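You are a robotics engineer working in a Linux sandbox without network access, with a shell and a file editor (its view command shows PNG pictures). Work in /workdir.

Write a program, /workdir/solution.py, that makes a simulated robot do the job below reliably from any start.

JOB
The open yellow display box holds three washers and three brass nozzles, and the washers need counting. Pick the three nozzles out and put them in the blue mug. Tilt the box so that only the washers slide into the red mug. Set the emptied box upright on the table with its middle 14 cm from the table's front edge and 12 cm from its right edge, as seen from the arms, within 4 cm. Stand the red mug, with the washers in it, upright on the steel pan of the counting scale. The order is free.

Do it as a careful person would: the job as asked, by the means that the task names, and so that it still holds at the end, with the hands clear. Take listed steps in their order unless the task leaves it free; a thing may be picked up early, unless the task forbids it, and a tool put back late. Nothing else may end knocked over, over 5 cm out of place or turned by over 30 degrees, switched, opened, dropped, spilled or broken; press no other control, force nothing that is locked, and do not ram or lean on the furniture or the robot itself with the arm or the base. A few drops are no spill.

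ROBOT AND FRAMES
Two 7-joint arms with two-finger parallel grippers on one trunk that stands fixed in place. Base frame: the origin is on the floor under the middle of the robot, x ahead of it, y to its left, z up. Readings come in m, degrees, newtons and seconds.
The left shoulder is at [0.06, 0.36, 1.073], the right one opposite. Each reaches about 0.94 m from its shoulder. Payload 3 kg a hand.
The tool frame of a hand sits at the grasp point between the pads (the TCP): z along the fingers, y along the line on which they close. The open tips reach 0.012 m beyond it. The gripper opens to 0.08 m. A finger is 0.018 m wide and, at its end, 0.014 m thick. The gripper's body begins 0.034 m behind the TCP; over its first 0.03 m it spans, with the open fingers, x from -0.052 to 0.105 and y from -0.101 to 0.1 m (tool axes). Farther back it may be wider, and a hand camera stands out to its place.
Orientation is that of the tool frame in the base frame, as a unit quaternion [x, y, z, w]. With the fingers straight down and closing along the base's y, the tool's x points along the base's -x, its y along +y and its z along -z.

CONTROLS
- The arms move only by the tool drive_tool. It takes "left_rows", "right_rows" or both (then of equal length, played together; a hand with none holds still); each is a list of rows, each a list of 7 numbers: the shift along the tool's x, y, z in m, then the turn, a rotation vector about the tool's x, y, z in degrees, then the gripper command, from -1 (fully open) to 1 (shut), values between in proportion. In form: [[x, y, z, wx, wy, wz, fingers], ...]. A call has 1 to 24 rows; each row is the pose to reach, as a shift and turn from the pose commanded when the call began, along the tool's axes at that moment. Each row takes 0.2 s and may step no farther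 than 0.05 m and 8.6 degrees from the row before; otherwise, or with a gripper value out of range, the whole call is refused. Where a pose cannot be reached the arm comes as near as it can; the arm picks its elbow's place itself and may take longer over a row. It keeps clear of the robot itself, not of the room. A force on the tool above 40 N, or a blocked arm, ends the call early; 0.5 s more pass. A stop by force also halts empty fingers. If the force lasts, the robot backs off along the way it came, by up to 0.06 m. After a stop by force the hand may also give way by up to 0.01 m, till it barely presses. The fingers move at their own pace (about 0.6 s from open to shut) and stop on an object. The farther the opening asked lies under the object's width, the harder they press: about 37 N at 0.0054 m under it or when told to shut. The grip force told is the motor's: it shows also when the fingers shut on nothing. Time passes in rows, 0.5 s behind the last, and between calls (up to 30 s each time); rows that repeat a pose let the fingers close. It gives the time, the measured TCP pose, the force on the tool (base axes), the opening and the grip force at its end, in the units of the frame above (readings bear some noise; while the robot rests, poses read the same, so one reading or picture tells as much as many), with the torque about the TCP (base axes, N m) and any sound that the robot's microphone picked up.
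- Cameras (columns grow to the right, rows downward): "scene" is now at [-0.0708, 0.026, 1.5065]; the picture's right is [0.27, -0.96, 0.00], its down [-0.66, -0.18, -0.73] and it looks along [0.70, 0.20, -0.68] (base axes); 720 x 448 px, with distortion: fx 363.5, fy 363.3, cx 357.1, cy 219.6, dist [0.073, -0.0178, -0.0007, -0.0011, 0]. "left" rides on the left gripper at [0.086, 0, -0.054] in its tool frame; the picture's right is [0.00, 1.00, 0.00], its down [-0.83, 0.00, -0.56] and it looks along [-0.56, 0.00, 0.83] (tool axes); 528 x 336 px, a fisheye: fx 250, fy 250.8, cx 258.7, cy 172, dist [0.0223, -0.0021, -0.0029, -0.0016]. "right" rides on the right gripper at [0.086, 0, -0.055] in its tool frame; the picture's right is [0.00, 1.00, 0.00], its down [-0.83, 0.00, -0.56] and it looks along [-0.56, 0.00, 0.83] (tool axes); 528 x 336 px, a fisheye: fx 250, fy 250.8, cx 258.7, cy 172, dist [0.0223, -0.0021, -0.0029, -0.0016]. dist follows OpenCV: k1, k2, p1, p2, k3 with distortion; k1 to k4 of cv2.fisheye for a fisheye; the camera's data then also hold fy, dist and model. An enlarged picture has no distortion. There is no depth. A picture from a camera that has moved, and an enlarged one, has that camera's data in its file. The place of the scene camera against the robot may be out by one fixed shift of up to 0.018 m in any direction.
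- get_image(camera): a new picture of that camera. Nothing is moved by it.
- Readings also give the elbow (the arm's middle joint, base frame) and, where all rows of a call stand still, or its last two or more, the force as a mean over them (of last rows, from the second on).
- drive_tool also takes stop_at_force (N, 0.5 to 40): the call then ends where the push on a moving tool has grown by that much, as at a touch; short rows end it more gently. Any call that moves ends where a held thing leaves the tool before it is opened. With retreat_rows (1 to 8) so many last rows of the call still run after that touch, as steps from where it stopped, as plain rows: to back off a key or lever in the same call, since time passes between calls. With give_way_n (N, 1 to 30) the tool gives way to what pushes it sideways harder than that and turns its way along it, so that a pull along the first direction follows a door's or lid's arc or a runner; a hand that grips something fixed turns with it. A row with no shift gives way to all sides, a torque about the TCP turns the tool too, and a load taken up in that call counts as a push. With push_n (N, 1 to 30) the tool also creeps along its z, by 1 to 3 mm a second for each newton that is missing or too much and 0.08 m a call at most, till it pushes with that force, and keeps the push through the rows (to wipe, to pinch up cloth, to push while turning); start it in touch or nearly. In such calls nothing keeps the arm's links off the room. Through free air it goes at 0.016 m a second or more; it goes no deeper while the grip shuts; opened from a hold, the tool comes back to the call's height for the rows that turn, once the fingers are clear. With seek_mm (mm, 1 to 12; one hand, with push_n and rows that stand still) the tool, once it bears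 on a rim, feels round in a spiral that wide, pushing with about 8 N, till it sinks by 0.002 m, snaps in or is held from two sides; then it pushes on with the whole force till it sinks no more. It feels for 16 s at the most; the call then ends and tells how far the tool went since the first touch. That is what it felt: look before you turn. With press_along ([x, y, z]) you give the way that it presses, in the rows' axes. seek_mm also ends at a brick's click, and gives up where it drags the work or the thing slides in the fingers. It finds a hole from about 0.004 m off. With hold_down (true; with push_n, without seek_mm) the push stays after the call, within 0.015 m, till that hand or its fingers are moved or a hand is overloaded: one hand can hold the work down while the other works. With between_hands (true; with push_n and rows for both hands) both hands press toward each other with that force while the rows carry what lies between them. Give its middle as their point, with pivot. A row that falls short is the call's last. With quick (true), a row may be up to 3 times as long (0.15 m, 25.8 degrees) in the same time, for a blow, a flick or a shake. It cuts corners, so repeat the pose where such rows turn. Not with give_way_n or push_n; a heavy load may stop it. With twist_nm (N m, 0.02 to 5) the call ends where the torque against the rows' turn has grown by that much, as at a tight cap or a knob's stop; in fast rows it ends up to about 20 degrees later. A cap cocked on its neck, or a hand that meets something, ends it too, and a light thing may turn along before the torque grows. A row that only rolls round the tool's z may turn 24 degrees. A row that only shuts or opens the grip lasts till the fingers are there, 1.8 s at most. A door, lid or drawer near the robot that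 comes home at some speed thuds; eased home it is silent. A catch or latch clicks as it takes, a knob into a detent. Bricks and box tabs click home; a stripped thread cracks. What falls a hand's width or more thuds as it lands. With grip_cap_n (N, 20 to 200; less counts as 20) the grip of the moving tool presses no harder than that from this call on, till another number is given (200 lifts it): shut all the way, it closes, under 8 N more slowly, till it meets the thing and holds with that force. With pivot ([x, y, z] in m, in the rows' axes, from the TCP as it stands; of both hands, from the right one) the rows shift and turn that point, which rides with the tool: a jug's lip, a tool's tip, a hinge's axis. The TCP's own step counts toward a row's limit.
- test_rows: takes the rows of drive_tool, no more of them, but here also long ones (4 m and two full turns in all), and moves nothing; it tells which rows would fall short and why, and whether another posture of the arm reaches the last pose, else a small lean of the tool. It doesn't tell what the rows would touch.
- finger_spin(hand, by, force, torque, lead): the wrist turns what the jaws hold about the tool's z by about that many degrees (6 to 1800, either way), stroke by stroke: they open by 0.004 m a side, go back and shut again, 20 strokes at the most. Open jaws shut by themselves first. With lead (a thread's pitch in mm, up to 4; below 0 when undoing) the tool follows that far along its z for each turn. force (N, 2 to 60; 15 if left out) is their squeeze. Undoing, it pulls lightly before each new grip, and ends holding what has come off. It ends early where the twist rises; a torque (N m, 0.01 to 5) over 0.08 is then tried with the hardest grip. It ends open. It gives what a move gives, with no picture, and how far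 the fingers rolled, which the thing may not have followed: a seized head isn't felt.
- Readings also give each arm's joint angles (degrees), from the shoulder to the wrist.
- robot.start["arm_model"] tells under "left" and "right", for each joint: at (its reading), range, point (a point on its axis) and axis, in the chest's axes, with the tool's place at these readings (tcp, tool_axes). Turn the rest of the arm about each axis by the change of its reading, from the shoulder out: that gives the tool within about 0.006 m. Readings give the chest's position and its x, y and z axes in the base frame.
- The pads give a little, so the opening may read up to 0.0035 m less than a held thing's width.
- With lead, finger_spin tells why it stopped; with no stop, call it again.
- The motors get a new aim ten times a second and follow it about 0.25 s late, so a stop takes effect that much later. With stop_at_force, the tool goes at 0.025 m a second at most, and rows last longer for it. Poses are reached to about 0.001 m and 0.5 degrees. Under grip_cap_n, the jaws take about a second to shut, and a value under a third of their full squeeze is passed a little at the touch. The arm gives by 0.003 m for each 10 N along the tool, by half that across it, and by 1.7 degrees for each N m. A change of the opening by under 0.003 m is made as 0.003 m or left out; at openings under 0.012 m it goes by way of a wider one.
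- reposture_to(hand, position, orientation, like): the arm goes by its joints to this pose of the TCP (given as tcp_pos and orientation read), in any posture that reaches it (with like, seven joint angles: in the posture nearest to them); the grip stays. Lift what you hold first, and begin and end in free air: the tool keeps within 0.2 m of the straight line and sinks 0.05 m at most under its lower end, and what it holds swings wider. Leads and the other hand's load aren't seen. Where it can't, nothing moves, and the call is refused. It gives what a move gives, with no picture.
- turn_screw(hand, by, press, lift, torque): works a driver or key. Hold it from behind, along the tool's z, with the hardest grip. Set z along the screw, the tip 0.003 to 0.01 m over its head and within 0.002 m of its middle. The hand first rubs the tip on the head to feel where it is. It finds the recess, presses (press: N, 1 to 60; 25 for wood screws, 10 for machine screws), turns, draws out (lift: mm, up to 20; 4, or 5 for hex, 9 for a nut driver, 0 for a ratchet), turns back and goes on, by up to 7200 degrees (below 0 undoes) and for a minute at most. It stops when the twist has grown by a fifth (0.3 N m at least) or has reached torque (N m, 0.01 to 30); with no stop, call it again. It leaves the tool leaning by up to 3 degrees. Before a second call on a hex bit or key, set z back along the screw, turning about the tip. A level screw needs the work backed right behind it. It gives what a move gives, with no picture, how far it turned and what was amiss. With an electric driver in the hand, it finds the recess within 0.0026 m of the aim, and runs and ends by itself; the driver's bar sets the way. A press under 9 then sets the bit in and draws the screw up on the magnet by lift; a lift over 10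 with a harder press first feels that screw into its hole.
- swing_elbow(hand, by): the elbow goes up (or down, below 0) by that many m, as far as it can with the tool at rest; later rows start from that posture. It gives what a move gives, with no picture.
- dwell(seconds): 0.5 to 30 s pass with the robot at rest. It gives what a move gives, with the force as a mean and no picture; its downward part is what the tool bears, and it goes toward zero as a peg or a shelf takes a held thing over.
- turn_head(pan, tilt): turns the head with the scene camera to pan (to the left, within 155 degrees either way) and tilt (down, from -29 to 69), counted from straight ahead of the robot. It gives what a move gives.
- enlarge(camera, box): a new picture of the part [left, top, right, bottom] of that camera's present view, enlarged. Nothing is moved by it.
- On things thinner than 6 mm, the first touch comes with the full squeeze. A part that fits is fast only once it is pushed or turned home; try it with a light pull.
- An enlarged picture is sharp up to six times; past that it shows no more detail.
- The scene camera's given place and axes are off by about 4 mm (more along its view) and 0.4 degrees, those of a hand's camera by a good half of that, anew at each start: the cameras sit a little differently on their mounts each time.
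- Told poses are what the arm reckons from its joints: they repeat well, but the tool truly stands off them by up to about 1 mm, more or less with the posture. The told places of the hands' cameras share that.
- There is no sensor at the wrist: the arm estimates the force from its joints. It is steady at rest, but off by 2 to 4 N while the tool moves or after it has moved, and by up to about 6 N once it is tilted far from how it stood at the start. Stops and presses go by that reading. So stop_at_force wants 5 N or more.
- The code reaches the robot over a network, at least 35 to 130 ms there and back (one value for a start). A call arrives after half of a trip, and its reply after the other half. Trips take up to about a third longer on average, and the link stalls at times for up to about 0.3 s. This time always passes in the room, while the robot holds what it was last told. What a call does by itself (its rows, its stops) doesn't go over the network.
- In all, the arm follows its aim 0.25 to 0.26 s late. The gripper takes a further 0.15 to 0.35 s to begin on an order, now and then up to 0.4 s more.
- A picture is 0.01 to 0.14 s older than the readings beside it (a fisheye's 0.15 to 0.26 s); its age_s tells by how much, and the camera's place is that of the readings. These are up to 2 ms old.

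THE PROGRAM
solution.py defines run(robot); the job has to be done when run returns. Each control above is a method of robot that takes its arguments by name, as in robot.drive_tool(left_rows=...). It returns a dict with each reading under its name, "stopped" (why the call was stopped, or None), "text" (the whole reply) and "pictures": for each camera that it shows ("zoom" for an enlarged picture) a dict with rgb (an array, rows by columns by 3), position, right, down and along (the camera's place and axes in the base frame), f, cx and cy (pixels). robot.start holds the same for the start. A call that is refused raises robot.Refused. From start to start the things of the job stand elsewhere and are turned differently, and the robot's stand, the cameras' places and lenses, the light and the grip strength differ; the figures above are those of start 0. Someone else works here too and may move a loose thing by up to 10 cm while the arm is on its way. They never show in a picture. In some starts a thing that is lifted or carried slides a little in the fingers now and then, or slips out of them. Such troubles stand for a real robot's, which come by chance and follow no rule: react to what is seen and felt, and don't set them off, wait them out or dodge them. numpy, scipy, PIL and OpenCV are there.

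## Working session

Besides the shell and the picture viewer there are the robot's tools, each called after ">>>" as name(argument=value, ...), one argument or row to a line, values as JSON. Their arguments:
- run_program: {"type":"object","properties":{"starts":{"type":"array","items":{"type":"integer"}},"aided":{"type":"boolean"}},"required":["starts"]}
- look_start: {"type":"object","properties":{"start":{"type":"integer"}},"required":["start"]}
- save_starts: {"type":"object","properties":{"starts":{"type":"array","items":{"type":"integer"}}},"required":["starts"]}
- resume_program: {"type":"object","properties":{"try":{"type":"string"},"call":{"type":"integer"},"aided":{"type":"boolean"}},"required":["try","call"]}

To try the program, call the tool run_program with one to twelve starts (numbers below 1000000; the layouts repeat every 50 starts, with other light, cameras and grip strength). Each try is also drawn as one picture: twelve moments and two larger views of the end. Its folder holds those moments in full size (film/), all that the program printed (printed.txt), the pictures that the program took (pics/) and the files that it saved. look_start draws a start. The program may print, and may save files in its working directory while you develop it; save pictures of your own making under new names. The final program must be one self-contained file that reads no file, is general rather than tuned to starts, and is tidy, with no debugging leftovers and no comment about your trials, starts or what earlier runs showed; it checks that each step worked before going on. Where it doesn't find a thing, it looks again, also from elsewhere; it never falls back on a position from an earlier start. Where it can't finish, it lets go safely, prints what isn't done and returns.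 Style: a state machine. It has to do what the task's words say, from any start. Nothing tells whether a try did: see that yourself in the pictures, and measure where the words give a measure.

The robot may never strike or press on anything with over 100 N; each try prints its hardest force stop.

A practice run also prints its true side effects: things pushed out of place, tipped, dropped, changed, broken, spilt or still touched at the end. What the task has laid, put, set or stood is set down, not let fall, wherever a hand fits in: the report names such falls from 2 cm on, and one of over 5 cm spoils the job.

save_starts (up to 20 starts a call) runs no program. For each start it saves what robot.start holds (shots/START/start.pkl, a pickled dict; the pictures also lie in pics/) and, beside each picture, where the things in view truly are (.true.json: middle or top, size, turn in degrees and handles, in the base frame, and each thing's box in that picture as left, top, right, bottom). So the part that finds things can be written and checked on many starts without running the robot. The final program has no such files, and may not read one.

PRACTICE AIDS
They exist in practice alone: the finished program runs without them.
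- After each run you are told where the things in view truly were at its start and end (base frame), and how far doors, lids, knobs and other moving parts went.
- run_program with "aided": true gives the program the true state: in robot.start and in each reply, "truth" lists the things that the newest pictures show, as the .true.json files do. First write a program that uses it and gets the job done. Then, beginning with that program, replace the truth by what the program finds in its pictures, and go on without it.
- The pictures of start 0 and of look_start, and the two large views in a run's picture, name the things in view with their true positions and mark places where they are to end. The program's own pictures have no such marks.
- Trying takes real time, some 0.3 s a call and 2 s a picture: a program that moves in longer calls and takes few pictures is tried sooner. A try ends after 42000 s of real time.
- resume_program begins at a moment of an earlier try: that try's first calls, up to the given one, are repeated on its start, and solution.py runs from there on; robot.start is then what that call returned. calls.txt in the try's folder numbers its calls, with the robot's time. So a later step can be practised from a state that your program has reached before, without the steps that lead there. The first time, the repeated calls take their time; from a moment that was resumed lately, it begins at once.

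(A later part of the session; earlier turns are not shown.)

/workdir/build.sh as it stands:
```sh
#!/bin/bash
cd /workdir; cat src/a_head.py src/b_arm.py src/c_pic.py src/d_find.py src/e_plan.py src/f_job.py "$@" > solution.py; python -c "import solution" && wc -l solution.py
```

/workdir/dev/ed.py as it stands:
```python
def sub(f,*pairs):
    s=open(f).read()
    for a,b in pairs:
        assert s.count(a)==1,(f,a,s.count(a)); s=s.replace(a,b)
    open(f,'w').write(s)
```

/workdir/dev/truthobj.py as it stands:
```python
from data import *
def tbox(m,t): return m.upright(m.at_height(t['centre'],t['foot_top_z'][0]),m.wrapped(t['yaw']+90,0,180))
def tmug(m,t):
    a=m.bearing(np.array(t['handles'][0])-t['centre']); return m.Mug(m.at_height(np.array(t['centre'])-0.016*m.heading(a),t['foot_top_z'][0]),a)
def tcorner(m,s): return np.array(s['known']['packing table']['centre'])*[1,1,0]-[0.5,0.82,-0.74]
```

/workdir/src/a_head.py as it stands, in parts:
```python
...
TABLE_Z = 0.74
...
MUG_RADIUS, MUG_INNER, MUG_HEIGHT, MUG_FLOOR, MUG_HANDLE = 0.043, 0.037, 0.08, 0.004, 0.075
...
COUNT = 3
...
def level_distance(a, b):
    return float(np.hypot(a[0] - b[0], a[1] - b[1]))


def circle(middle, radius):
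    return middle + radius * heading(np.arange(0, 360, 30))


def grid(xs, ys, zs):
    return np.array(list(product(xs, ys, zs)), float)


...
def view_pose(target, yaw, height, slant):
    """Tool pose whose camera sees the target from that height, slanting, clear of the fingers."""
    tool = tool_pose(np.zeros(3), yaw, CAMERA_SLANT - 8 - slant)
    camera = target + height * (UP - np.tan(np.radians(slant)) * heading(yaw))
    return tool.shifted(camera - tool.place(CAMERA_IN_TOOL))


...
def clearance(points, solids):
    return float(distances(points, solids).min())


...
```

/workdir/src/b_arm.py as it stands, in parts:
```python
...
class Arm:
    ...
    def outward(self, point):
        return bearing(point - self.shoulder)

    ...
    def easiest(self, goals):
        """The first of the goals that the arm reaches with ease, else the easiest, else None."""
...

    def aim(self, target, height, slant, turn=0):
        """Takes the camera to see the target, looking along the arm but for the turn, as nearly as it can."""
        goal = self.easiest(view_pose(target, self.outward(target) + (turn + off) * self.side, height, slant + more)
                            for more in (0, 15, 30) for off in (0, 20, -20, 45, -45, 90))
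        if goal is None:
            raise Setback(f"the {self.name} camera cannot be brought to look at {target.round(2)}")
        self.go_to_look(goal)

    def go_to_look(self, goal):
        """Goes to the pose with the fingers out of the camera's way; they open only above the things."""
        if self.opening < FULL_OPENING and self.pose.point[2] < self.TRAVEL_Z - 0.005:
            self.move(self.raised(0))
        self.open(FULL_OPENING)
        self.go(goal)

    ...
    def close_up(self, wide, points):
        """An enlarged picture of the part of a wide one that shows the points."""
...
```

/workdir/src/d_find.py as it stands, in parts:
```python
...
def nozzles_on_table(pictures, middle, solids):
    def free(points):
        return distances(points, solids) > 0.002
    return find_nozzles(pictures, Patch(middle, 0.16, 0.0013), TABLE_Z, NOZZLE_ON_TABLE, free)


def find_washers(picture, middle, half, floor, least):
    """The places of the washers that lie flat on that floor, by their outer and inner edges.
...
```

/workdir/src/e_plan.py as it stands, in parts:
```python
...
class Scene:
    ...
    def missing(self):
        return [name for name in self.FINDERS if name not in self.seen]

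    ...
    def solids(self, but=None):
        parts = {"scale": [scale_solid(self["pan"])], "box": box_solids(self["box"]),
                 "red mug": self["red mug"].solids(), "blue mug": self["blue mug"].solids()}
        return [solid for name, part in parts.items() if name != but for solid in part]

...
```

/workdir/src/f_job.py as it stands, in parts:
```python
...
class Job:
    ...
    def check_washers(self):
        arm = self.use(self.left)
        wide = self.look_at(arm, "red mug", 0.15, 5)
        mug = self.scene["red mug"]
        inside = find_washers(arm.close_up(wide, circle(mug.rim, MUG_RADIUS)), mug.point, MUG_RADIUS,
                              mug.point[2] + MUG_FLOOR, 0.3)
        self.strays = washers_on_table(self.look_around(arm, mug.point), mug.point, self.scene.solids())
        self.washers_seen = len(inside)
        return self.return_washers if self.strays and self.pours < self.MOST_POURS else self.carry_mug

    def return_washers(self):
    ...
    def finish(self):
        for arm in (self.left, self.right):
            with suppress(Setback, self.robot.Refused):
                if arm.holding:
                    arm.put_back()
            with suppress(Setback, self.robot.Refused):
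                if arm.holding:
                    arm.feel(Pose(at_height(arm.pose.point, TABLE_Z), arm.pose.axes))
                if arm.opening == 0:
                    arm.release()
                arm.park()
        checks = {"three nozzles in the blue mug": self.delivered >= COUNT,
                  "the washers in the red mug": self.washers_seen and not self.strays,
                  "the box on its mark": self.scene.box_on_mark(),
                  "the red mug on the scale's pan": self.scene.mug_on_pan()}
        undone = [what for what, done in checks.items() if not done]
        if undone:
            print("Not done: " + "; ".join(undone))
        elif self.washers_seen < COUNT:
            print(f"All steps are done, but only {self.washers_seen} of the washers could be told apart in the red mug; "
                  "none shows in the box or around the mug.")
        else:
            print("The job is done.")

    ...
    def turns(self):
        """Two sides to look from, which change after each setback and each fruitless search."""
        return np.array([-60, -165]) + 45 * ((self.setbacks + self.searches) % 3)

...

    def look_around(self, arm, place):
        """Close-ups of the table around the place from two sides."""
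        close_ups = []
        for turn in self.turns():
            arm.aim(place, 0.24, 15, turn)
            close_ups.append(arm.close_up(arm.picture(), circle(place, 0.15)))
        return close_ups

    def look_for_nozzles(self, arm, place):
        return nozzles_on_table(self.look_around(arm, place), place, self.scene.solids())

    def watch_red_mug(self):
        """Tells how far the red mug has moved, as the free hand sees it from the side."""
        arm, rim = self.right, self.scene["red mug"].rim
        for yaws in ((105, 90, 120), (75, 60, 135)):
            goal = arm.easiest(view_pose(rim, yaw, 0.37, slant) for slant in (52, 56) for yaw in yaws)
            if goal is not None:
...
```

```bash
cd /workdir && cat src/c_pic.py src/d_find.py
```

```text
# ---------------------------------------------------------------- pictures

class Picture:
    """A picture from a hand's camera. What the hand hides, and what is out of view, reads as NaN."""

    def __init__(self, data, tool, opening, shift):
        self.tool = tool
        self.position = np.array(data["position"], float) + tool.axes @ shift
        self.axes = np.array([data["right"], data["down"], data["along"]], float)
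        self.focal = np.array([data["f"], data.get("fy", data["f"])])
        self.centre = np.array([data["cx"], data["cy"]])
        self.fisheye = np.array(data["dist"]) if data.get("model") == "fisheye" else None
        self.size = np.array(data["rgb"].shape[1::-1])
        logs = np.log(cv2.GaussianBlur(np.asarray(data["rgb"], np.float32), (0, 0), 0.6) + 4)
        for part in hand_in_view(opening):
            outline = cv2.convexHull(self.project(tool.place(part), 1.6).astype(np.int32))
            cv2.fillConvexPoly(logs, outline, (np.nan,) * 3)
        red, green, blue = np.moveaxis(logs, -1, 0)
        self.light, self.red, self.yellow = logs.mean(axis=-1), red - green, green - blue

    def project(self, points, widest=1.04):
        """Pixels (column, row) of points of any array shape; far outside for those out of view."""
        x, y, z = np.moveaxis((np.asarray(points) - self.position) @ self.axes.T, -1, 0)
        radius = np.maximum(np.hypot(x, y), 1e-9)
        angle = np.arctan2(radius, z)
        if self.fisheye is None:
            bent = np.tan(np.minimum(angle, widest))
        else:
            bent = angle * np.polyval([*self.fisheye[::-1], 1], np.minimum(angle, 1.1) ** 2)
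        bent = np.where(angle < widest, bent, 50.0)
        return np.stack([x, y], axis=-1) * (bent / radius)[..., None] * self.focal + self.centre

    def sample(self, image, points):
        """The image's values where the points show."""
        pixels = self.project(points)
        values = map_coordinates(image, [pixels[..., 1].ravel(), pixels[..., 0].ravel()], order=1, cval=np.nan)
        return values.reshape(pixels.shape[:-1]).astype(np.float32)


class Patch:
    """A level grid around a place, through which a picture is seen as if from straight above."""

    def __init__(self, middle, half, step):
        self.step = step
        self.offsets = self.mesh(np.broadcast_to(half, 2))
        self.middle = np.asarray(middle, float)

    def mesh(self, half):
        xs, ys = (self.step * np.arange(-count, count + 1) for count in np.round(half / self.step))
        return np.stack(np.meshgrid(xs, ys, 0.0, indexing="ij"), axis=-1)[:, :, 0]

    def points(self, z):
        return self.offsets + at_height(self.middle, z)

    def mean_over(self, values, shape, reach, yaw=0.0):
        """For each place, the mean of the values under the shape set there; unseen ones count as 0."""
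        kernel = shape(*np.moveaxis(self.mesh(np.full(2, reach)) @ rotation(UP, yaw), -1, 0)[:2]).astype(np.float32)
        return cv2.filter2D(np.nan_to_num(values).astype(np.float32), -1, kernel / kernel.sum(),
                            borderType=cv2.BORDER_CONSTANT)

    def best(self, scores, yaws, z):
        """The pose with the highest of the scores, which are given yaw by yaw, and that score."""
        scores = np.array(scores)
        turn, row, column = np.unravel_index(scores.argmax(), scores.shape)
        return upright(self.points(z)[row, column], yaws[turn]), float(scores.max())


def disk(diameter):
    return cv2.getStructuringElement(cv2.MORPH_ELLIPSE, (2 * int(diameter / 2) + 1,) * 2)


def ramp(values, low, high):
    """-1 at low, 1 at high and in proportion between."""
    return np.clip(2 * (values - low) / (high - low) - 1, -1, 1)


def band(half, inner, outer):
    """The shape that lies between two distances from a rectangle's outline, inward ones negative."""
    def shape(x, y):
        distance = np.maximum(np.abs(x) - half[0], np.abs(y) - half[1])
        return (inner <= distance) & (distance <= outer)
    return shape


def block(first, last, half_width):
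    return lambda x, y: (first <= x) & (x <= last) & (np.abs(y) <= half_width)


def ring(inner, outer):
    return lambda x, y: (inner <= np.hypot(x, y)) & (np.hypot(x, y) <= outer)


def arcs(radius, half_width, spread):
    """The two short pieces of a circle that cross the x axis."""
    return lambda x, y: (np.abs(np.hypot(x, y) - radius) < half_width) & (np.abs(y) < spread * np.abs(x))


# ---------------------------------------------------------------- finding the things

# Each finder takes a picture; those for loose things also take the last sighting, if there is one,
# to search around. It returns None where the thing does not show.

WORK_AREA = (np.array([0.6, 0.1]), np.array([0.4, 0.6]))
FRONT_RIGHT = np.array([0.45, -0.2])


def find_corner(picture):
    """The table's front right corner, with x away from the front edge and y away from the right one."""
    patch = Patch(FRONT_RIGHT, 0.36, 0.004)
    table = np.nanmedian(picture.sample(picture.red, Patch([0.5, 0], (0.15, 0.25), 0.01).points(TABLE_Z)))
    warmth = ramp(picture.sample(picture.red, patch.points(TABLE_Z)), table - 0.17, table - 0.02)

    def edges(first, last):
        return [lambda x, y: (first <= x) & (x <= last) & (0 <= y) & (y <= 0.16),
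                lambda x, y: (first <= y) & (y <= last) & (0 <= x) & (x <= 0.16)]

    strips = [(1, shape) for shape in edges(0.001, 0.017)] + [(-1, shape) for shape in edges(-0.017, -0.001)]
    yaws = np.arange(-20, 21, 1.0)
    corner, score = patch.best([np.prod([np.maximum(sign * patch.mean_over(warmth, shape, 0.18, yaw), 0)
                                         for sign, shape in strips], axis=0) ** 0.25 for yaw in yaws], yaws, TABLE_Z)
    return corner if score > 0.5 else None


def box_outline(box, camera):
    """Points on the box's outline as the camera sees it, and the outward directions there."""
    half = np.r_[BOX_HALF, BOX_HEIGHT / 2]
    points, outward = [], []
    for along, first, second in product(range(3), (-1, 1), (-1, 1)):
        edge, one, other = np.roll(np.eye(3), -along, axis=0) * [[1], [first], [second]]
        local = (one + other + np.linspace(-0.9, 0.9, 15)[:, None] * edge) * half + half[2] * UP
        sight = local - box.inverse().place(camera)
        if (sight[0] @ one) * (sight[0] @ other) < 0:
            across = np.cross(sight, edge)
            across *= (np.sign(across @ (one + other)) / np.linalg.norm(across, axis=1))[:, None]
            points.append(local)
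            outward.append(across @ box.axes.T)
    return np.vstack(points), np.vstack(outward)


def fit_box(picture, box, frame, freedom):
    """Fits the box's outline to the edge of the yellow; None if too little of it is seen.

    The freedom tells how far it may be shifted along (m) and turned about (degrees) the frame's axes.
    """
    def moved(by):
        by = by * freedom
        return frame @ Pose(by[:3], Rotation.from_rotvec(by[3:], degrees=True).as_matrix()) @ frame.inverse() @ box

    by = np.zeros(6)
    for reach in (0.014, 0.007, 0.004):
        local, outward = box_outline(moved(by), picture.position)
        offsets = np.arange(-reach, reach, 0.0004)
        probes = moved(by).place(local)[:, None] + offsets[:, None] * outward[:, None]
        yellow = ramp(picture.sample(picture.yellow, probes), 0.24, 0.56)
        drop = np.nan_to_num(-gaussian_filter1d(yellow, 2, axis=1, order=1) / 0.2)
        clear = drop.max(axis=1) > 0.5
        if clear.sum() < 12:
            return None
        edge = probes[np.arange(len(local)), drop.argmax(axis=1)]

        def misses(by):
            return np.r_[((moved(by).place(local) - edge) * outward).sum(axis=1)[clear] / 0.0007, by]
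        by = least_squares(misses, by, loss="soft_l1").x
    seen = np.isfinite(yellow).all(axis=1).sum()
    return moved(by) if (np.abs(misses(by)[:-6]) < 2).sum() > max(12, 0.5 * seen) else None


def find_box(picture, near=None):
    """The upright box: the one rectangle of its size that is yellow at both its foot and its rim."""
    patch = Patch(*WORK_AREA, 0.004) if near is None else Patch(near.point, 0.22, 0.004)
    yellow = np.minimum(*(ramp(picture.sample(picture.yellow, patch.points(TABLE_Z + z)), 0.3, 0.52)
                          for z in (0, BOX_HEIGHT)))
    yaws = np.arange(-90, 90, 5.0)
    box, score = patch.best([patch.mean_over(yellow, band(BOX_HALF, -0.03, -0.001), 0.12, yaw)
                             - patch.mean_over(yellow, band(BOX_HALF, 0.001, 0.015), 0.12, yaw)
                             for yaw in yaws], yaws, TABLE_Z)
    if score < 0.9:
        return None
    box = fit_box(picture, box, box, np.array([0.02, 0.02, 0.0005, 0, 0, 20]))
    return box and upright(at_height(box.point, TABLE_Z), wrapped(box.yaw, near.yaw if near else 0, 180))


def rim_scores(picture, patch, z):
    """For each place, how much of a mug's dark rim runs round it at that height; 1 at the most."""
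    light = picture.sample(picture.light, patch.points(z))
    scores = []
    for way in np.arange(0, 180, 22.5):
        down, right, _ = 0.004 / patch.step * heading(way)
        sides = [cv2.warpAffine(light, np.array([[1, 0, sign * right], [0, 1, sign * down]]), light.shape[::-1],
                                borderValue=np.nan) for sign in (-1, 1)]
        darker = (np.minimum(*sides) + np.mean(sides, axis=0)) / 2 - light
        scores.append(patch.mean_over(np.tanh(darker / 0.15), arcs(MUG_RADIUS, 0.0011, 0.2), 0.046, way))
    return np.mean(scores, axis=0)


def mug_looks(picture, foot, colour):
    """How much of the colour shows on the wall or the handle of a mug standing there, and the handle's way."""
    strength = (np.minimum(picture.red, picture.red - picture.yellow + 0.2) if colour == "red"
                else 0.2 - 0.75 * (picture.red + picture.yellow))
    turns = np.arange(0, 360, 5.0)
    ways = heading(turns)[:, None]
    wall = foot + MUG_INNER * ways + np.linspace(0.01, 0.065, 8)[:, None] * UP
    wall = wall[((picture.position - wall)[:, 0] * ways[:, 0]).sum(axis=1) > 0.01]
    bow = foot + HANDLE_BOW[:, :1] * ways + HANDLE_BOW[:, 1:] * UP
    sight = picture.position - bow
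    rising = [bow + sight * share * (foot[2] + MUG_HEIGHT - bow[..., 2:]) / sight[..., 2:] for share in (0, 0.5, 1)]
    sinking = [bow - sight * share * (bow[..., 2:] - foot[2]) / sight[..., 2:] for share in (0.3, 0.6, 1)]
    apart = np.linalg.norm((np.array(rising + sinking) - foot)[..., :2], axis=-1).min(axis=0) > MUG_RADIUS
    on_wall, on_bow = (np.nan_to_num(ramp(picture.sample(strength, points), 0.28, 0.5) / 2 + 0.5)
                       for points in (wall, bow))
    on_bow = gaussian_filter1d((on_bow * apart).mean(axis=1), 1, mode="wrap")
    return (max(on_bow.max(), on_wall.sum() / max(on_wall.size, 80)),
            turns[on_bow.argmax()] if on_bow.max() > 0.4 else None)


def find_mug(colour, picture, near=None):
    """The upright mug of that colour, by its rim. One that is still where it was need not show its colour."""
    z = TABLE_Z if near is None else near.point[2]
    rim = z + MUG_HEIGHT - 0.002
    patch = Patch(*WORK_AREA, 0.0015) if near is None else Patch(near.point, 0.2, 0.0015)
    scores = np.max([rim_scores(picture, patch, rim + off) for off in (-0.004, 0.004)], axis=0)
    for _ in range(4):
        place, _ = patch.best([scores], [0], z)
        scores[np.linalg.norm(patch.points(z) - place.point, axis=-1) < MUG_RADIUS] = 0
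        fine = Patch(place.point, 0.06, 0.0007)
        place, score = fine.best([rim_scores(picture, fine, rim + off) - 15 * abs(off)
                                  for off in np.linspace(-0.006, 0.006, 7)], np.zeros(7), z)
        strength, handle = mug_looks(picture, place.point, colour)
        rival, _ = mug_looks(picture, place.point, "blue" if colour == "red" else "red")
        unmoved = near is not None and level_distance(place.point, near.point) < 0.02
        if score > 0.28 and (unmoved or strength > 0.3) and rival < max(strength, 0.3):
            return Mug(place.point, near.handle if unmoved and handle is None else handle)
    return None


def find_pan(picture):
    """The top of the scale's pan: a smooth, colourless rectangle, brighter than all around it. Its x points away."""
    patch = Patch(*WORK_AREA, 0.004)
    light, yellow = (picture.sample(image, patch.points(PAN_Z)) for image in (picture.light, picture.yellow))
    bright = np.maximum(light - np.nanmedian(light), 0) * (ramp(yellow, 0.15, 0.08) + 1) / 2
    rough = np.minimum(np.hypot(*np.gradient(light)), 0.1)
    yaws = np.arange(-90, 90, 3.0)
    pan, score = patch.best([patch.mean_over(bright, band(PAN_HALF, -0.03, 0.002), 0.18, yaw)
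                             - patch.mean_over(bright, band(PAN_HALF, 0.006, 0.02), 0.18, yaw)
                             - 5 * patch.mean_over(rough, band(PAN_HALF, -0.1, -0.015), 0.18, yaw)
                             for yaw in yaws], yaws, PAN_Z)
    return pan if score > 0.33 else None


# What shows where on a nozzle, from the middle of its tip: (cue, height, shape, weight).
UPRIGHT_TIP, LYING_TIP = ring(0, 0.005), block(-0.009, 0.009, 0.004)
LYING_HEXAGON = block(-NOZZLE_GRIP, NOZZLE_HEX - NOZZLE_GRIP, 0.009)
LYING_FLANKS = band((0.01, 0.005), 0.002, 0.007)
NOZZLE_IN_BOX = ([("not yellow", NOZZLE_GRIP, UPRIGHT_TIP, 1), ("not yellow", NOZZLE_GRIP, ring(0.008, 0.013), -0.4)],
                 [("not yellow", NOZZLE_LYING, LYING_TIP, 0.9), ("not yellow", NOZZLE_LYING, LYING_FLANKS, -0.4),
                  ("edges", NOZZLE_LYING, block(-NOZZLE_GRIP - 0.002, -0.014, 0.013), 0.15)])
NOZZLE_ON_TABLE = ([("yellow", 0.01, ring(0, 0.0105), 0.9), ("yellow", 0.01, ring(0.016, 0.021), -0.5),
                    ("yellow", NOZZLE_GRIP, UPRIGHT_TIP, -0.4), ("bright", NOZZLE_GRIP, UPRIGHT_TIP, 0.2)],
                   [("yellow", NOZZLE_LYING, LYING_HEXAGON, 0.7), ("yellow", NOZZLE_LYING, LYING_FLANKS, -0.2),
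                    ("bright", NOZZLE_LYING, LYING_TIP, 0.6), ("bright", NOZZLE_LYING, LYING_FLANKS, -0.1)])


def nozzle_cues(picture, spot):
    """Images from -1 to 1 of what sets a nozzle off from the box's floor or from the table."""
    scale = picture.focal[0] / np.linalg.norm(picture.position - spot)
    light = np.nan_to_num(picture.light)
    pale = cv2.GaussianBlur(np.nan_to_num(ramp(picture.yellow, 0.72, 0.5), nan=-1), (0, 0), 0.0005 * scale)
    raised = cv2.morphologyEx(light, cv2.MORPH_TOPHAT, disk(0.03 * scale))
    return {"yellow": ramp(picture.yellow - np.nanmedian(picture.yellow), 0.12, 0.3),
            "not yellow": cv2.morphologyEx(pale, cv2.MORPH_OPEN, disk(0.0098 * scale)),
            "bright": np.minimum(ramp(raised, 0.05, 0.25), ramp(picture.yellow, 0.7, 0.45)),
            "edges": ramp(np.hypot(*np.gradient(picture.light)) * scale, 0, 100)}


def find_nozzles(pictures, patch, floor, looks, possible):
    """The nozzles on that floor which show at the same place in two of the pictures.

    possible(points) tells where a part of one can be at all.
    """
    ways = np.arange(0, 360, 10.0)
    places = patch.points(floor)
    scores = []
    for picture in pictures:
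        cues = nozzle_cues(picture, at_height(patch.middle, floor))
        views = {(cue, z): picture.sample(cues[cue], patch.points(floor + z)) for cue, z, _, _ in sum(looks, [])}
        scores.append([sum(weight * patch.mean_over(views[cue, z], shape, 0.04, way) for cue, z, shape, weight in look)
                       for look, way in [(looks[0], 0)] + [(looks[1], way) for way in ways]])
    second, first = np.sort(scores, axis=0)[-2:]
    scores = (0.75 * second + 0.25 * first) * possible(places)
    scores[1:] *= [possible(places - (NOZZLE_GRIP - 0.003) * heading(way)) for way in ways]
    nozzles = []
    while len(nozzles) < COUNT and scores.max() > 0.86:
        pose, row, column = np.unravel_index(scores.argmax(), scores.shape)
        nozzle = Nozzle(places[row, column], ways[pose - 1] if pose else None)
        nozzles.append(nozzle)
        tip, hexagon = (np.linalg.norm(places - part, axis=-1) for part in (nozzle.foot, nozzle.hexagon))
        scores[:, (tip < 0.014) | (hexagon < 0.014)] = 0
        for score, way in zip(scores[1:], ways):
            score[np.linalg.norm(places - 0.027 * heading(way) - nozzle.hexagon, axis=-1) < 0.016] = 0
    return nozzles


def nozzles_in_box(pictures, box):
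    def inside(points):
        return (np.abs(box.inverse().place(points)[..., :2]) < BOX_HALF - 0.006).all(axis=-1)
    return find_nozzles(pictures, Patch(box.point, 0.11, 0.001), TABLE_Z + BOX_FLOOR, NOZZLE_IN_BOX, inside)


def nozzles_on_table(pictures, middle, solids):
    def free(points):
        return distances(points, solids) > 0.002
    return find_nozzles(pictures, Patch(middle, 0.16, 0.0013), TABLE_Z, NOZZLE_ON_TABLE, free)


def find_washers(picture, middle, half, floor, least):
    """The places of the washers that lie flat on that floor, by their outer and inner edges.

    The edges of one that has been found do not count for the next.
    """
    patch = Patch(middle, half, 0.0006)
    points = patch.points(floor + WASHER_THICK)
    slopes = np.array([np.gradient(cv2.GaussianBlur(picture.sample(image, points), (0, 0), 1))
                       for image in (picture.light, picture.yellow)])
    radii, ways = (WASHER_RADIUS, WASHER_RADIUS / 2), np.arange(0, 180, 15.0)
    steep = np.array([np.hypot(*np.tensordot(heading(way)[:2], slopes, (0, 1))) for way in ways])
    edges = np.tanh((steep - 1.5 * np.roll(steep, len(ways) // 2, axis=0)) / 0.03)
    washers = []
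    while len(washers) < COUNT:
        rounds = [np.mean([patch.mean_over(edge, arcs(radius, 0.0007, 0.15), 0.014, way)
                           for edge, way in zip(edges, ways)], axis=0) for radius in radii]
        place, score = patch.best([np.min(rounds, axis=0)], [0], floor)
        if score < least:
            break
        washers.append(place.point)
        off = np.linalg.norm((points - place.point)[..., :2], axis=-1)
        edges[:, np.min([np.abs(off - radius) for radius in radii], axis=0) < 0.0016] = 0
    return washers


def washers_in_box(picture, box):
    return [place for place in find_washers(picture, box.point, 0.1, TABLE_Z + BOX_FLOOR, 0.3)
            if (np.abs(box.inverse().place(place)[:2]) < BOX_HALF - 0.008).all()]


def washers_on_table(pictures, middle, solids):
    washers = []
    for picture in pictures:
        washers += [place for place in find_washers(picture, middle, 0.15, TABLE_Z, 0.55)
                    if clearance(place, solids) > 0.005 and all(level_distance(place, other) > 0.012 for other in washers)]
    return washers


def camera_shift(pictures, box):
    """How far the camera sits off its place, in tool axes, from where the box shows from different sides."""
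    fits = [fit_box(picture, box, box, np.array([0.02, 0.02, 0.02, 0, 0, 20])) for picture in pictures]
    if not all(fits):
        return None
    terms = np.vstack([np.c_[np.eye(3)[:, :2], -picture.tool.axes] for picture in pictures])
    return np.linalg.lstsq(terms, np.concatenate([fit.point - TABLE_Z * UP for fit in fits]), rcond=None)[0][2:]


def brass_in(picture, mug):
    """The share of the mug's floor that nozzles cover, as seen from above."""
    patch = Patch(mug.point, MUG_INNER, 0.001)
    yellow = picture.sample(picture.yellow, patch.points(mug.point[2] + 0.025))
    inside = np.linalg.norm(patch.offsets, axis=-1) < MUG_INNER - 0.003
    return float(np.mean(yellow[inside] > np.nanpercentile(yellow[inside], 15) + 0.17))
```

```bash
cd /workdir && cat src/e_plan.py; cat dev/aid_state.py dev/aid_log.py dev/aid_resume.py; cat /tmp/res.py; cat dev/ed.py; ls runs | tail -40
```

```text
# ---------------------------------------------------------------- what has been seen

class Scene:
    """The last sighting of each thing, by name."""
    FINDERS = {"table's corner": find_corner, "pan": find_pan, "box": find_box,
               "red mug": partial(find_mug, "red"), "blue mug": partial(find_mug, "blue")}

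    def __init__(self):
        self.seen = {}

    def __getitem__(self, name):
        return self.seen[name]

    def missing(self):
        return [name for name in self.FINDERS if name not in self.seen]

    def add_missing(self, picture):
        """Takes in those of the missing things that the picture shows steeply enough to place them."""
        for name in self.missing():
            thing = self.FINDERS[name](picture)
            if thing is None and name == "red mug" and "pan" in self.seen:
                thing = self.FINDERS[name](picture, Mug(self["pan"].point))
            if thing and level_distance(thing.point, picture.position) < 0.93 * (picture.position - thing.point)[2]:
                self.seen[name] = thing

    def update(self, name, picture, least=0.0):
        """Tells how far the thing shows from its last sighting, or None; notes it if that is over the least."""
        thing = self.FINDERS[name](picture, self[name])
        if thing is None:
            return None
        moved = level_distance(thing.point, self[name].point)
        if moved >= least:
            self.seen[name] = thing
        return moved

    def lose(self, name):
        del self.seen[name]
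        raise Setback(f"the {name} does not show where it was")

    def solids(self, but=None):
        parts = {"scale": [scale_solid(self["pan"])], "box": box_solids(self["box"]),
                 "red mug": self["red mug"].solids(), "blue mug": self["blue mug"].solids()}
        return [solid for name, part in parts.items() if name != but for solid in part]

    def mark(self):
        return self["table's corner"].place([*BOX_MARK, 0])

    def box_on_mark(self):
        return "box" in self.seen and "table's corner" in self.seen and level_distance(self["box"].point, self.mark()) < 0.025

    def mug_on_pan(self):
        return ("red mug" in self.seen and "pan" in self.seen
                and (np.abs(self["pan"].inverse().place(self["red mug"].point)) < [*(PAN_HALF - MUG_RADIUS), 0.01]).all())

    def box_spot(self, room, arm, reach):
        """A place for the box near its mark that has that room around it and is within the arm's reach."""
        corner, solids = self["table's corner"], self.solids(but="box")
        yaw = wrapped(corner.yaw, self["box"].yaw, 90)

        def merit(spot):
            return (min(clearance(spot.place(BOX_POINTS), solids), room) - 0.1 * level_distance(spot.point, self.mark())
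                    - 3 * max(level_distance(spot.point, arm.shoulder) - reach, 0))
        places = corner.place(grid(np.arange(0.11, 0.32, 0.01), np.arange(0.11, 0.32, 0.01), (0,)))
        return max((upright(place, yaw) for place in places), key=merit)


# ---------------------------------------------------------------- grips and paths

LEANS = (0, 20, -20, 35, -35)


def nozzle_grips(nozzle):
    """Tool poses that pinch the nozzle's tip, each after its cost for leaning and for being off the best spot."""
    if nozzle.lying is None:
        yaws, point = range(0, 360, 15), nozzle.tip + 0.006 * UP
    else:
        yaws, point = (nozzle.lying, nozzle.lying + 180), nozzle.tip + 0.008 * UP
    for yaw, lean, ahead in product(yaws, LEANS, (0, 0.004, -0.004)):
        cost = 0.1 * abs(lean) + 600 * abs(ahead) + 0.01 * abs(wrapped(yaw + 90))
        yield cost, tool_pose(point + ahead * heading(yaw), yaw, lean)


def nozzle_drags(nozzle, solids):
    """Poses of the shut hand on top of the nozzle, the roomiest first, and the stroke that leads into the open."""
    steps = np.linspace(0.005, 0.035, 4)[:, None]
    way = max(heading(np.arange(0, 360, 15)), key=lambda way: distances(nozzle.hexagon + steps * way, solids).mean())
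    tools = [tool_pose(nozzle.top + FINGERTIP * UP + 0.005 * way, yaw, lean)
             for lean, yaw in product(LEANS, range(0, 360, 15))]
    return sorted(tools, key=lambda tool: -min(clearance(tool.place(SHUT_HAND), solids), 0.008)), 0.03 * way


def nozzle_releases(mug, ahead, first):
    """Tool poses that hold a nozzle in the mug, off to one side after the other.

    Its hexagon is that far ahead of the tool, the way the camera looks. Only the slim ends of the
    fingers go below the rim, as the knuckles would wedge in the mug.
    """
    aside = np.clip(0.021 - abs(ahead), -0.006, 0.004)
    lean = 9 if abs(ahead) < 0.006 else 0
    for side, way in product(first + np.array([0, 120, 240, 60, 180, 300]), (1, -1)):
        if way * ahead > -0.006:
            tool = tool_pose(mug.rim + aside * heading(side), side + 90 - 90 * way, -lean * way)
            yield tool.shifted(0.017 * tool.axes[:, 2])


def washer_grips(place):
    """Tool poses that pinch a flat washer by its edge with the lowest end of the fingertips, the upright ones first."""
    for lean, yaw in product(LEANS, range(0, 360, 15)):
        tool = tool_pose(place, yaw, lean)
        yield tool.shifted(tool.axes @ [0.007 * np.sign(tool.axes[2, 0].round(3)), 0, -FINGERTIP - 0.0005])


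def bowed(path, danger):
    """The level path, bowed sideways as far as it pays to have less danger under it."""
    across = heading(bearing(path[-1].point - path[0].point) + 90)
    t = eased(len(path))[:, None]
    shifts = [3 * t * (1 - t) * (early * (1 - t) + late * t) * across
              for early, late in product(np.linspace(-0.3, 0.3, 21), repeat=2)]
    ground = np.array([at_height(pose.point, TABLE_Z) for pose in path])
    best = min(shifts, key=lambda shift: danger(ground + shift).mean() + 0.1 * np.abs(shift).max())
    return [pose.shifted(shift) for pose, shift in zip(path, best)]


@dataclass
class WallGrip:
    """The tool in the box's frame, and the signs of the corner that lies opposite."""
    tool: Pose
    corner: np.ndarray


def wall_grips(places, lean):
    """Pinches on the box's walls; the places are shares of the way from a wall's middle to its end."""
    half = np.r_[BOX_HALF, 0]
    for wall, side, place in product((0, 90, 180, 270), (-90, 90), places):
        out, along = heading(wall).round(), heading(wall + side).round()
        point = out * (half - BOX_WALL / 2) + place * along * (half - 0.03) + (BOX_HEIGHT - 0.011) * UP
        yield WallGrip(tool_pose(point, wall - side, lean), -(out + along))


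def rim_grips(mug):
    """Pinches on the mug's rim away from its handle, in a frame at its foot."""
    for at, side in product(range(0, 360, 15), (-90, 90)):
        if abs(wrapped(at - mug.handle)) >= 45:
            yield tool_pose((MUG_INNER + 0.002) * heading(at) + (MUG_HEIGHT - 0.012) * UP, at + side)


class Pour:
    """Tool poses that tilt the box over the corner opposite the grip, with that corner's lip over the mug."""
    READY, BRINK, EMPTY = 50, 80, 122

    def __init__(self, grip, mug, toward):
        self.grip = grip
        self.lip = grip.corner * np.r_[BOX_HALF, 0] + BOX_HEIGHT * UP
        self.hinge = heading(bearing(grip.corner) + 90)
        self.yaw = toward - bearing(grip.corner)
        self.spot = mug.rim - 0.02 * heading(toward)

    def tool_at(self, tilt, spot, yaw):
        axes = rotation(UP, yaw) @ rotation(self.hinge, tilt)
        cosine = np.cos(np.radians(tilt))
        height = self.spot[2] + 0.011 + cosine * (BOX_HEIGHT + 0.008 if cosine > 0 else 0.014)
        return Pose(at_height(spot, height) - axes @ self.lip, axes) @ self.grip.tool

    def approach(self, box):
        """From level above a place of the box to the first tilt at the mug."""
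        start = box.place(self.lip)
        turn = wrapped(self.yaw - box.yaw)
        steps = max(level_distance(start, self.spot) / 0.02, np.hypot(turn, self.READY) / 4)
        return [self.tool_at(self.READY * t, start + t * (self.spot - start), box.yaw + t * turn)
                for t in np.r_[0, eased(int(1.5 * steps) + 1)]]

    def tilting(self, first, last, step):
        return [self.tool_at(tilt, self.spot, self.yaw)
                for tilt in np.linspace(first, last, int(abs(last - first) / step) + 1)]




# development wrapper: traces the states and keeps what the job believed
def _trace():
    import functools, time
    for name in ("survey inspect_box recover fetch_box put_box_on_mark pick_nozzle carry_nozzle lower_nozzle count_nozzles seek_nozzle "
                 "bring_box_to_mug empty_box set_box_down check_washers carry_mug return_washers drag_nozzle").split():
        if not hasattr(Job, name): continue
        def wrap(f):
            @functools.wraps(f)
            def g(self):
                n = len(self.robot.log)
                try: return f(self)
                finally:
                    extra = {"inspect_box": lambda: f"{len(self.nozzles)}", "count_nozzles": lambda: f"{self.delivered},{self.brass:.2f}"}.get(f.__name__, str)()
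                    _STATES.append(f"{n}:{f.__name__}{extra and '=' + extra}")
                    self.robot.log[-1]['belief'] = dict(state=f.__name__, seen={k: (v.point, getattr(v, 'handle', None) if isinstance(v, Mug) else v.yaw) for k, v in self.scene.seen.items()},
                        nozzles=[(z.foot, z.lying) for z in self.nozzles], shifts=(self.left.camera_shift.copy(), self.right.camera_shift.copy()))
                    open('states.txt', 'w').write(' '.join(_STATES) + '\n')
            return g
        setattr(Job, name, wrap(getattr(Job, name)))
_STATES = []
_trace()


# development wrapper: logs every call with the truth
import pickle as _pickle
TRUTH = globals().get('TRUTH', {})
class _Proxy:
    def __init__(s, robot):
        s._r = robot; s.start = robot.start; s.Refused = robot.Refused; s.log = []; s.state = None
        TRUTH['start'] = robot.start.get('truth'); s._note('start', {}, robot.start)
    def _note(s, name, kw, r):
        if 'truth' in r:
            TRUTH['now'] = r['truth']
            for t in r['truth']: TRUTH[t['name']] = t
        import inspect
        who = [f.function for f in inspect.stack(0)[2:9]]
        s.log.append(dict(call=name, kw=kw, who=who, **{k: v for k, v in r.items() if k not in ('pictures', 'arm_model')},
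                          pics={c: {k: v for k, v in p.items() if k != 'rgb'} for c, p in r.get('pictures', {}).items()}))
        if name != 'start':
            m = [l[:130] for l in r['text'].split('\n') if name not in ('get_image', 'enlarge') and not l.startswith(('left_', 'right_', 'chest', 'head', 'clock')) and 'allow' not in l and 'as much as was asked' not in l]
            if m: print('   note', len(s.log) - 1, r.get('clock'), m)
    def __getattr__(s, name):
        def call(**kw):
            r = getattr(s._r, name)(**kw); s._note(name, kw, r); return r
        return call
_run = run
def run(robot):
    p = _Proxy(robot)
    try: _run(p)
    finally: _pickle.dump(p.log, open('log.pkl', 'wb'))


# development: for resumed tries, adds what robot.start lacks and sets the job's counters
_run2 = run
def run(robot):
    import pickle
    base = pickle.load(open(f'/workdir/shots/{_RESUME["start"]}/start.pkl', 'rb'))
    for k in ('arm_model', 'chest position', 'chest axes'): robot.start.setdefault(k, base[k])
    init = Job.__init__
    def patched(self, r):
        init(self, r); self.__dict__.update(_RESUME.get("job", {})); self.left.drops = [np.array(d) for d in _RESUME.get("drops", [])]
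    Job.__init__ = patched
    _run2(robot)

_RESUME = dict(start=32, job=dict(delivered=3, brass=0.3)); _MISS = np.array([0.03,0.07,0])
def sub(f,*pairs):
    s=open(f).read()
    for a,b in pairs:
        assert s.count(a)==1,(f,a,s.count(a)); s=s.replace(a,b)
    open(f,'w').write(s)
012_start2
012_start3
012_start4
012_start5
012_start6
012_start7
013_start10
013_start11
013_start8
013_start9
014_start11
015_start21
015_start22
015_start23
015_start24
015_start25
015_start26
015_start27
016_start22
016_start25
016_start26
017_start28
017_start29
017_start30
017_start31
017_start32
017_start33
018_start29
019_start29
020_start32
021_start30
021_start34
021_start35
021_start36
021_start37
021_start38
021_start39
022_start35
023_start35
024_start35
```

View /workdir/start0/pics/000_scene.png

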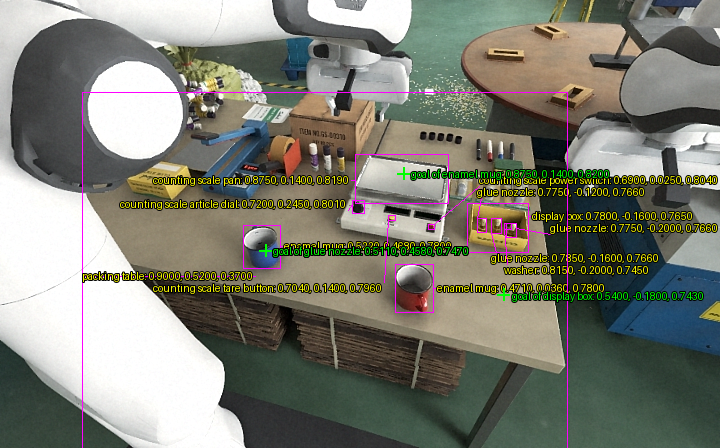

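```bash
cd /workdir && ls runs/021_start35 && cat runs/021_start35/states.txt; cat runs/021_start35/printed.txt | head -20; sed -n 130,145p runs/021_start35/calls.txt | cut -c1-150; ls shots | tr '\n' ' '; cat dev/mugs.py dev/t_wcount.py
```

```text
calls.txt
film
film.png
log.pkl
pics
printed.txt
solution.py
states.txt
2:survey 10:inspect_box=3 17:fetch_box 28:inspect_box=3 36:pick_nozzle 42:carry_nozzle 45:lower_nozzle 49:count_nozzles=1,0.10 53:inspect_box=2 59:pick_nozzle 65:carry_nozzle 68:lower_nozzle 72:count_nozzles=2,0.20 77:inspect_box=1 83:pick_nozzle 89:carry_nozzle 93:lower_nozzle 97:count_nozzles=3,0.30 101:inspect_box=0 107:bring_box_to_mug 120:empty_box 128:set_box_down 138:inspect_box=0 146:check_washers 156:carry_mug 173:inspect_box=0
   note 116 274.2 ['heard: thud']
All steps are done, but only 2 of the washers could be told apart in the red mug; none shows in the box or around the mug.
130 317.2 s drive_tool
131 322.2 s drive_tool
132 327.3 s drive_tool
133 331.6 s drive_tool
134 336.4 s drive_tool
135 337.6 s drive_tool
136 338.8 s drive_tool
137 340.9 s drive_tool
138 342.7 s drive_tool
139 345.9 s drive_tool
140 349.0 s drive_tool
141 349.1 s get_image
142 349.3 s enlarge
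143 354.1 s drive_tool
144 354.1 s get_image
145 354.3 s enlarge
0 1 10 11 12 13 14 15 16 17 18 19 2 20 21 22 23 24 25 26 27 28 29 3 30 31 32 33 34 35 36 37 38 39 4 5 6 7 8 9 """montage of the last look into the blue mug and into the red mug, and the last box close-up, for each run"""
import sys; sys.path.insert(0,'/workdir/dev')
from data import *; from mont import mont
ims=[]
for r in sys.argv[1:]:
    S=[s for s in shots(r) if s['cam']=='zoom']
    for who in('count_nozzles','check_washers','inspect_box'):
        c=[s for s in S if who in s['who']]
        im=Image.open(c[-1]['file']).convert('RGB') if c else Image.new('RGB',(250,250))
        im.thumbnail((250,250)); W=Image.new('RGB',(250,250)); W.paste(im); ims.append(np.array(W))
mont(ims,6)
import sys; sys.path.insert(0,'/workdir/dev')
from truthobj import *
m=load_src(); m.COUNT=4
def scores(*a):
    sc=[]; orig=m.Patch.best
    def best(self,*a):
        x=orig(self,*a); sc.append(round(x[1]*100)); return x
    m.Patch.best=best; w=m.find_washers(*a,-1); m.Patch.best=orig
    return sc,w
for r in sorted(glob.glob(sys.argv[1])):
    if not os.path.exists(r+'/log.pkl') or r[5:8] in('014','018','019','020'): continue
    L=pickle.load(open(r+'/log.pkl','rb')); line=r[5:].replace('_start','/'); box=[]; tab=[]
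    for s in shots(r):
        if s['cam']!='zoom': continue
        b=next((e['belief'] for e in L[s['i']:] if 'belief' in e),None)
        if b is None or len(b['seen'])<5: continue
        if 'look_around' in s['who'] or 'look_for_nozzles' in s['who']:
            z=s['meta']; mid=np.array(z['position'])+np.array(z['along'])*(0.74-z['position'][2])/z['along'][2]
            S=b['seen']; sol=[m.scale_solid(m.upright(*S['pan'])),m.Solid(S['box'][0]+.05*m.UP,m.BOX_HALF,S['box'][1])]+[x for n in('red mug','blue mug') for x in m.Mug(*S[n]).solids()]
            sc,w=scores(pic(m,s,b['shifts'][0]),mid,0.15,0.74); tab.append(max([0]+[a for a,p in zip(sc,w) if m.clearance(p,sol)>.005]))
        elif 'check_washers' in s['who']:
            pt=b['seen']['red mug'][0]; line+=f" {scores(pic(m,s,b['shifts'][0]),pt,m.MUG_RADIUS,pt[2]+m.MUG_FLOOR)[0]}"
        elif 'look_into_box' in s['who'] and any('empty_box' in e['who'] for e in L[:s['i']]):
            B=m.upright(*b['seen']['box']); sc,w=scores(pic(m,s,b['shifts'][0]),B.point,0.1,0.744)
            box.append(max([0]+[a for a,p in zip(sc,w) if (np.abs(B.inverse().place(p)[:2])<m.BOX_HALF-.008).all()]))
    print(line,'box',max(box+[0]),'tab' if tab else '',tab or '',end=' | ')
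```

```bash
cd /workdir && cp -r src /tmp/src_before_seek && PYTHONPATH=dev python - <<'E'
from ed import sub
sub('src/f_job.py',
('''        inside = find_washers(arm.close_up(wide, circle(mug.rim, MUG_RADIUS)), mug.point, MUG_RADIUS,
                              mug.point[2] + MUG_FLOOR, 0.3)
        self.strays = washers_on_table(self.look_around(arm, mug.point), mug.point, self.scene.solids())
        self.washers_seen = len(inside)
        return self.return_washers if self.strays and self.pours < self.MOST_POURS else self.carry_mug
''','''        self.washers_seen = len(washers_in_mug(arm.close_up(wide, circle(mug.rim, MUG_RADIUS)), mug))
        self.strays = []
        return self.seek_washers if self.washers_seen < COUNT else self.carry_mug

    def seek_washers(self):
        """Washers can cover each other in the mug, so the table has to tell whether one is missing."""
        arm, scene = self.left, self.scene
        front = scene["table's corner"].place(grid((0.14,), np.linspace(0.12, 0.84, 5), (0,)))
        views = [(scene["red mug"].point, turn) for turn in self.turns()]
        views += [(place, 0) for place in (scene["box"].point, scene["blue mug"].point, *front)]
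        for place, turn in views:
            goal = arm.viewpoint(place, 0.24, 5, turn)
            if goal is not None and self.washers_seen + len(self.strays) < COUNT:
                arm.go_to_look(goal)
                found = washers_on_table(arm.close_up(arm.picture(), circle(place, 0.15)), place, scene.solids())
                self.strays += [new for new in found if all(level_distance(new, old) > 0.012 for old in self.strays)]
        return self.return_washers if self.strays and self.pours < self.MOST_POURS else self.carry_mug
'''),
('''    def look_around(self, arm, place):
        """Close-ups of the table around the place from two sides."""
        close_ups = []
        for turn in self.turns():
            arm.aim(place, 0.24, 15, turn)
            close_ups.append(arm.close_up(arm.picture(), circle(place, 0.15)))
        return close_ups

    def look_for_nozzles(self, arm, place):
        return nozzles_on_table(self.look_around(arm, place), place, self.scene.solids())
''','''    def look_for_nozzles(self, arm, place):
        """The nozzles on the table around the place, as seen from two sides."""
        close_ups = []
        for turn in self.turns():
            arm.aim(place, 0.24, 15, turn)
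            close_ups.append(arm.close_up(arm.picture(), circle(place, 0.15)))
        return nozzles_on_table(close_ups, place, self.scene.solids())
'''),
('''            print(f"All steps are done, but only {self.washers_seen} of the washers could be told apart in the red mug; "
                  "none shows in the box or around the mug.")''',
'''            print(f"All steps are done. Only {self.washers_seen} of the washers can be told apart in the red mug, "
                  "but none shows in the box or on the table.")'''))
sub('src/b_arm.py',
('''    def aim(self, target, height, slant, turn=0):
        """Takes the camera to see the target, looking along the arm but for the turn, as nearly as it can."""
        goal = self.easiest(view_pose(target, self.outward(target) + (turn + off) * self.side, height, slant + more)
                            for more in (0, 15, 30) for off in (0, 20, -20, 45, -45, 90))
        if goal is None:
''','''    def viewpoint(self, target, height, slant, turn):
        """A pose to see the target from, looking along the arm but for the turn, as nearly as can be; or None."""
        return self.easiest(view_pose(target, self.outward(target) + (turn + off) * self.side, height, slant + more)
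                            for more in (0, 15, 30) for off in (0, 20, -20, 45, -45, 90))

    def aim(self, target, height, slant, turn=0):
        goal = self.viewpoint(target, height, slant, turn)
        if goal is None:
'''))
sub('src/d_find.py',
('''def washers_on_table(pictures, middle, solids):
    washers = []
    for picture in pictures:
        washers += [place for place in find_washers(picture, middle, 0.15, TABLE_Z, 0.55)
                    if clearance(place, solids) > 0.005 and all(level_distance(place, other) > 0.012 for other in washers)]
    return washers
''','''def washers_in_mug(picture, mug):
    return find_washers(picture, mug.point, MUG_RADIUS, mug.point[2] + MUG_FLOOR, 0.34)


def washers_on_table(picture, middle, solids):
    return [place for place in find_washers(picture, middle, 0.15, TABLE_Z, 0.47) if clearance(place, solids) > 0.005]
'''))
sub('dev/aid_state.py',('check_washers carry_mug','check_washers seek_washers carry_mug'))
E
echo '_RESUME = dict(start=35, job=dict(delivered=3, brass=0.3, pours=1, box_set_down=True))' > /tmp/res.py
./build.sh /tmp/res.py dev/aid_state.py dev/aid_log.py dev/aid_resume.py
```

```text
1601 solution.py
```

>>> resume_program(
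  try="021_start35",
  call=137,
)

```text
start 35: the program ran to its end; ended at 454 s after 46 calls; force stops 0; side effects: none; picture: runs/025_start35/film.png
truly, at the start (base frame, m): glue nozzle middle [0.775, -0.17, 0.766], turned 90.0 degrees; enamel mug middle [0.534, 0.223, 0.78], turned -103.0 degrees; glue nozzle middle [0.785, -0.21, 0.766], turned 90.0 degrees; glue nozzle middle [0.775, -0.25, 0.766], turned 90.0 degrees; display box middle [0.78, -0.21, 0.765], turned -90.0 degrees; enamel mug middle [0.518, -0.017, 0.78], turned -135.0 degrees; packing table middle [0.9, 0.47, 0.37], turned 90.0 degrees; scale pan top [0.875, 0.09, 0.82], turned -90.0 degrees; counting scale tare button middle [0.704, 0.09, 0.796], slid to -0.0 (shut 0.0, open 0.004); counting scale power switch middle [0.69, -0.025, 0.804], turned to -0.0 degrees (shut 0.0, open 56.0); counting scale article dial middle [0.72, 0.195, 0.801], turned to 0.0 degrees (shut 0.0, open 120.0)
truly, at the end (base frame, m): glue nozzle middle [0.546, 0.253, 0.766], turned -130.0 degrees; enamel mug middle [0.534, 0.222, 0.78], turned -103.0 degrees; glue nozzle middle [0.546, 0.221, 0.766], turned 102.0 degrees; display box middle [0.542, -0.232, 0.765], turned -90.0 degrees; enamel mug middle [0.852, 0.089, 0.86], turned -134.0 degrees; packing table middle [0.9, 0.47, 0.37], turned 90.0 degrees; scale pan top [0.875, 0.09, 0.819], turned -90.0 degrees
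truly, parts that move: counting scale tare button slides from 0 (shut) to 4 (open) mm: -0 at the start, -0 to -0 on the way, -0 at the end; counting scale power switch turns from 0 (shut) to 56 (open) degrees: -0 at the start, -0 to -0 on the way, -0 at the end; counting scale article dial turns from 0 (shut) to 120 (open) degrees: 0 at the start, 0 to 0 on the way, 0 at the end; counting scale pan slides from 0 (shut) to 16 (open) mm: 1.5 at the start, 1.5 to 3.9 on the way, 2.3 at the end
The job is done.
```

```bash
cd /workdir && cat runs/025_start35/states.txt; cat runs/025_start35/printed.txt; ls runs/025_start35/pics | tail -30; cat dev/mont.py; sed -n 1,60p dev/data.py
```

```text
2:survey 12:inspect_box=0 18:check_washers 22:carry_mug 38:inspect_box=0
The job is done.
185_left.json
185_left.png
187_left.json
187_left.png
190_left.json
190_left.png
191_zoom.json
191_zoom.png
193_left.json
193_left.png
194_zoom.json
194_zoom.png
197_left.json
197_left.png
198_zoom.json
198_zoom.png
201_left.json
201_left.png
204_left.json
204_left.png
216_left.json
216_left.png
219_left.json
219_left.png
220_zoom.json
220_zoom.png
223_left.json
223_left.png
224_zoom.json
224_zoom.png
import sys
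from PIL import Image
def mont(files,cols,out='/workdir/dev/m.png',scale=1):
    ims=[Image.open(f).convert('RGB') if isinstance(f,str) else Image.fromarray(f) for f in files]
    ims=[m.resize((int(m.width*scale),int(m.height*scale)),Image.LANCZOS) for m in ims]
    w=max(m.width for m in ims); rows=[ims[i:i+cols] for i in range(0,len(ims),cols)]
    W=Image.new('RGB',(w*cols,sum(max(m.height for m in r) for r in rows))); y=0
    for r in rows:
        for i,m in enumerate(r): W.paste(m,(w*i,y))
        y+=max(m.height for m in r)
    W.save(out)
if __name__=='__main__': mont(sys.argv[3:],int(sys.argv[1]),scale=float(sys.argv[2]))
import pickle,glob,os,json,numpy as np
from PIL import Image
NS={}
def load_src(*extra):
    import types,sys
    m=types.ModuleType('sol'); m.DEBUG={}; sys.modules['sol']=m
    fs=['src/a_head.py','src/b_arm.py','src/c_pic.py']+sorted(glob.glob('/workdir/src/d_*.py'))+list(extra)
    for f in fs:
        f=os.path.join('/workdir',f); exec(compile(open(f).read(),f,'exec'),m.__dict__)
    return m
def shots(run):
    L=pickle.load(open(run+'/log.pkl','rb')); S=None; known={}; F=sorted(glob.glob(run+'/pics/*.png'))
    for i,e in enumerate(L):
        if 'left_tcp_pos' in e: S=e
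        for t in e.get('truth') or []: known[t['name']]=t
        if e['call'] in('get_image','enlarge','start'):
            for c,p in e['pics'].items():
                f=next((f for f in F if f.endswith('_'+c+'.png')),None)
                if f is None: continue
                F.remove(f); j=json.load(open(f[:-3]+'json')); assert np.allclose(j['position'],p['position'],atol=2e-4),(f,i)
                yield dict(run=run,i=i,cam=c,file=f,meta=p,truth=e.get('truth'),known=dict(known),who=[w for w in e['who'] if w not in('call','run','_run','<module>')],state=S,kw=e['kw'])
def pic(m,s,shift=np.zeros(3)):
    h=hand(s)
    return m.Picture(dict(s['meta'],rgb=np.array(Image.open(s['file']).convert('RGB'))),tool(m,s),s['state'][h+'_gripper_width'],shift)
def hand(s): return s['cam'] if s['cam']!='zoom' else s['kw']['camera']
def tool(m,s): h=hand(s); return m.Pose(np.array(s['state'][h+'_tcp_pos']),m.Rotation.from_quat(s['state'][h+'_orientation']).as_matrix())
def show(a,lo,hi): return np.repeat((np.clip(np.nan_to_num((a-lo)/(hi-lo),nan=0.5),0,1)*255).astype(np.uint8)[...,None],3,2)
def things(s,n): return [t for t in s['truth'] or [] if t['name']==n]
RUNS=sorted(r for r in glob.glob('/workdir/runs/00[789]_*') if os.path.exists(r+'/log.pkl') and r[-6:] not in('start2','start6') or '009' in r)
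```

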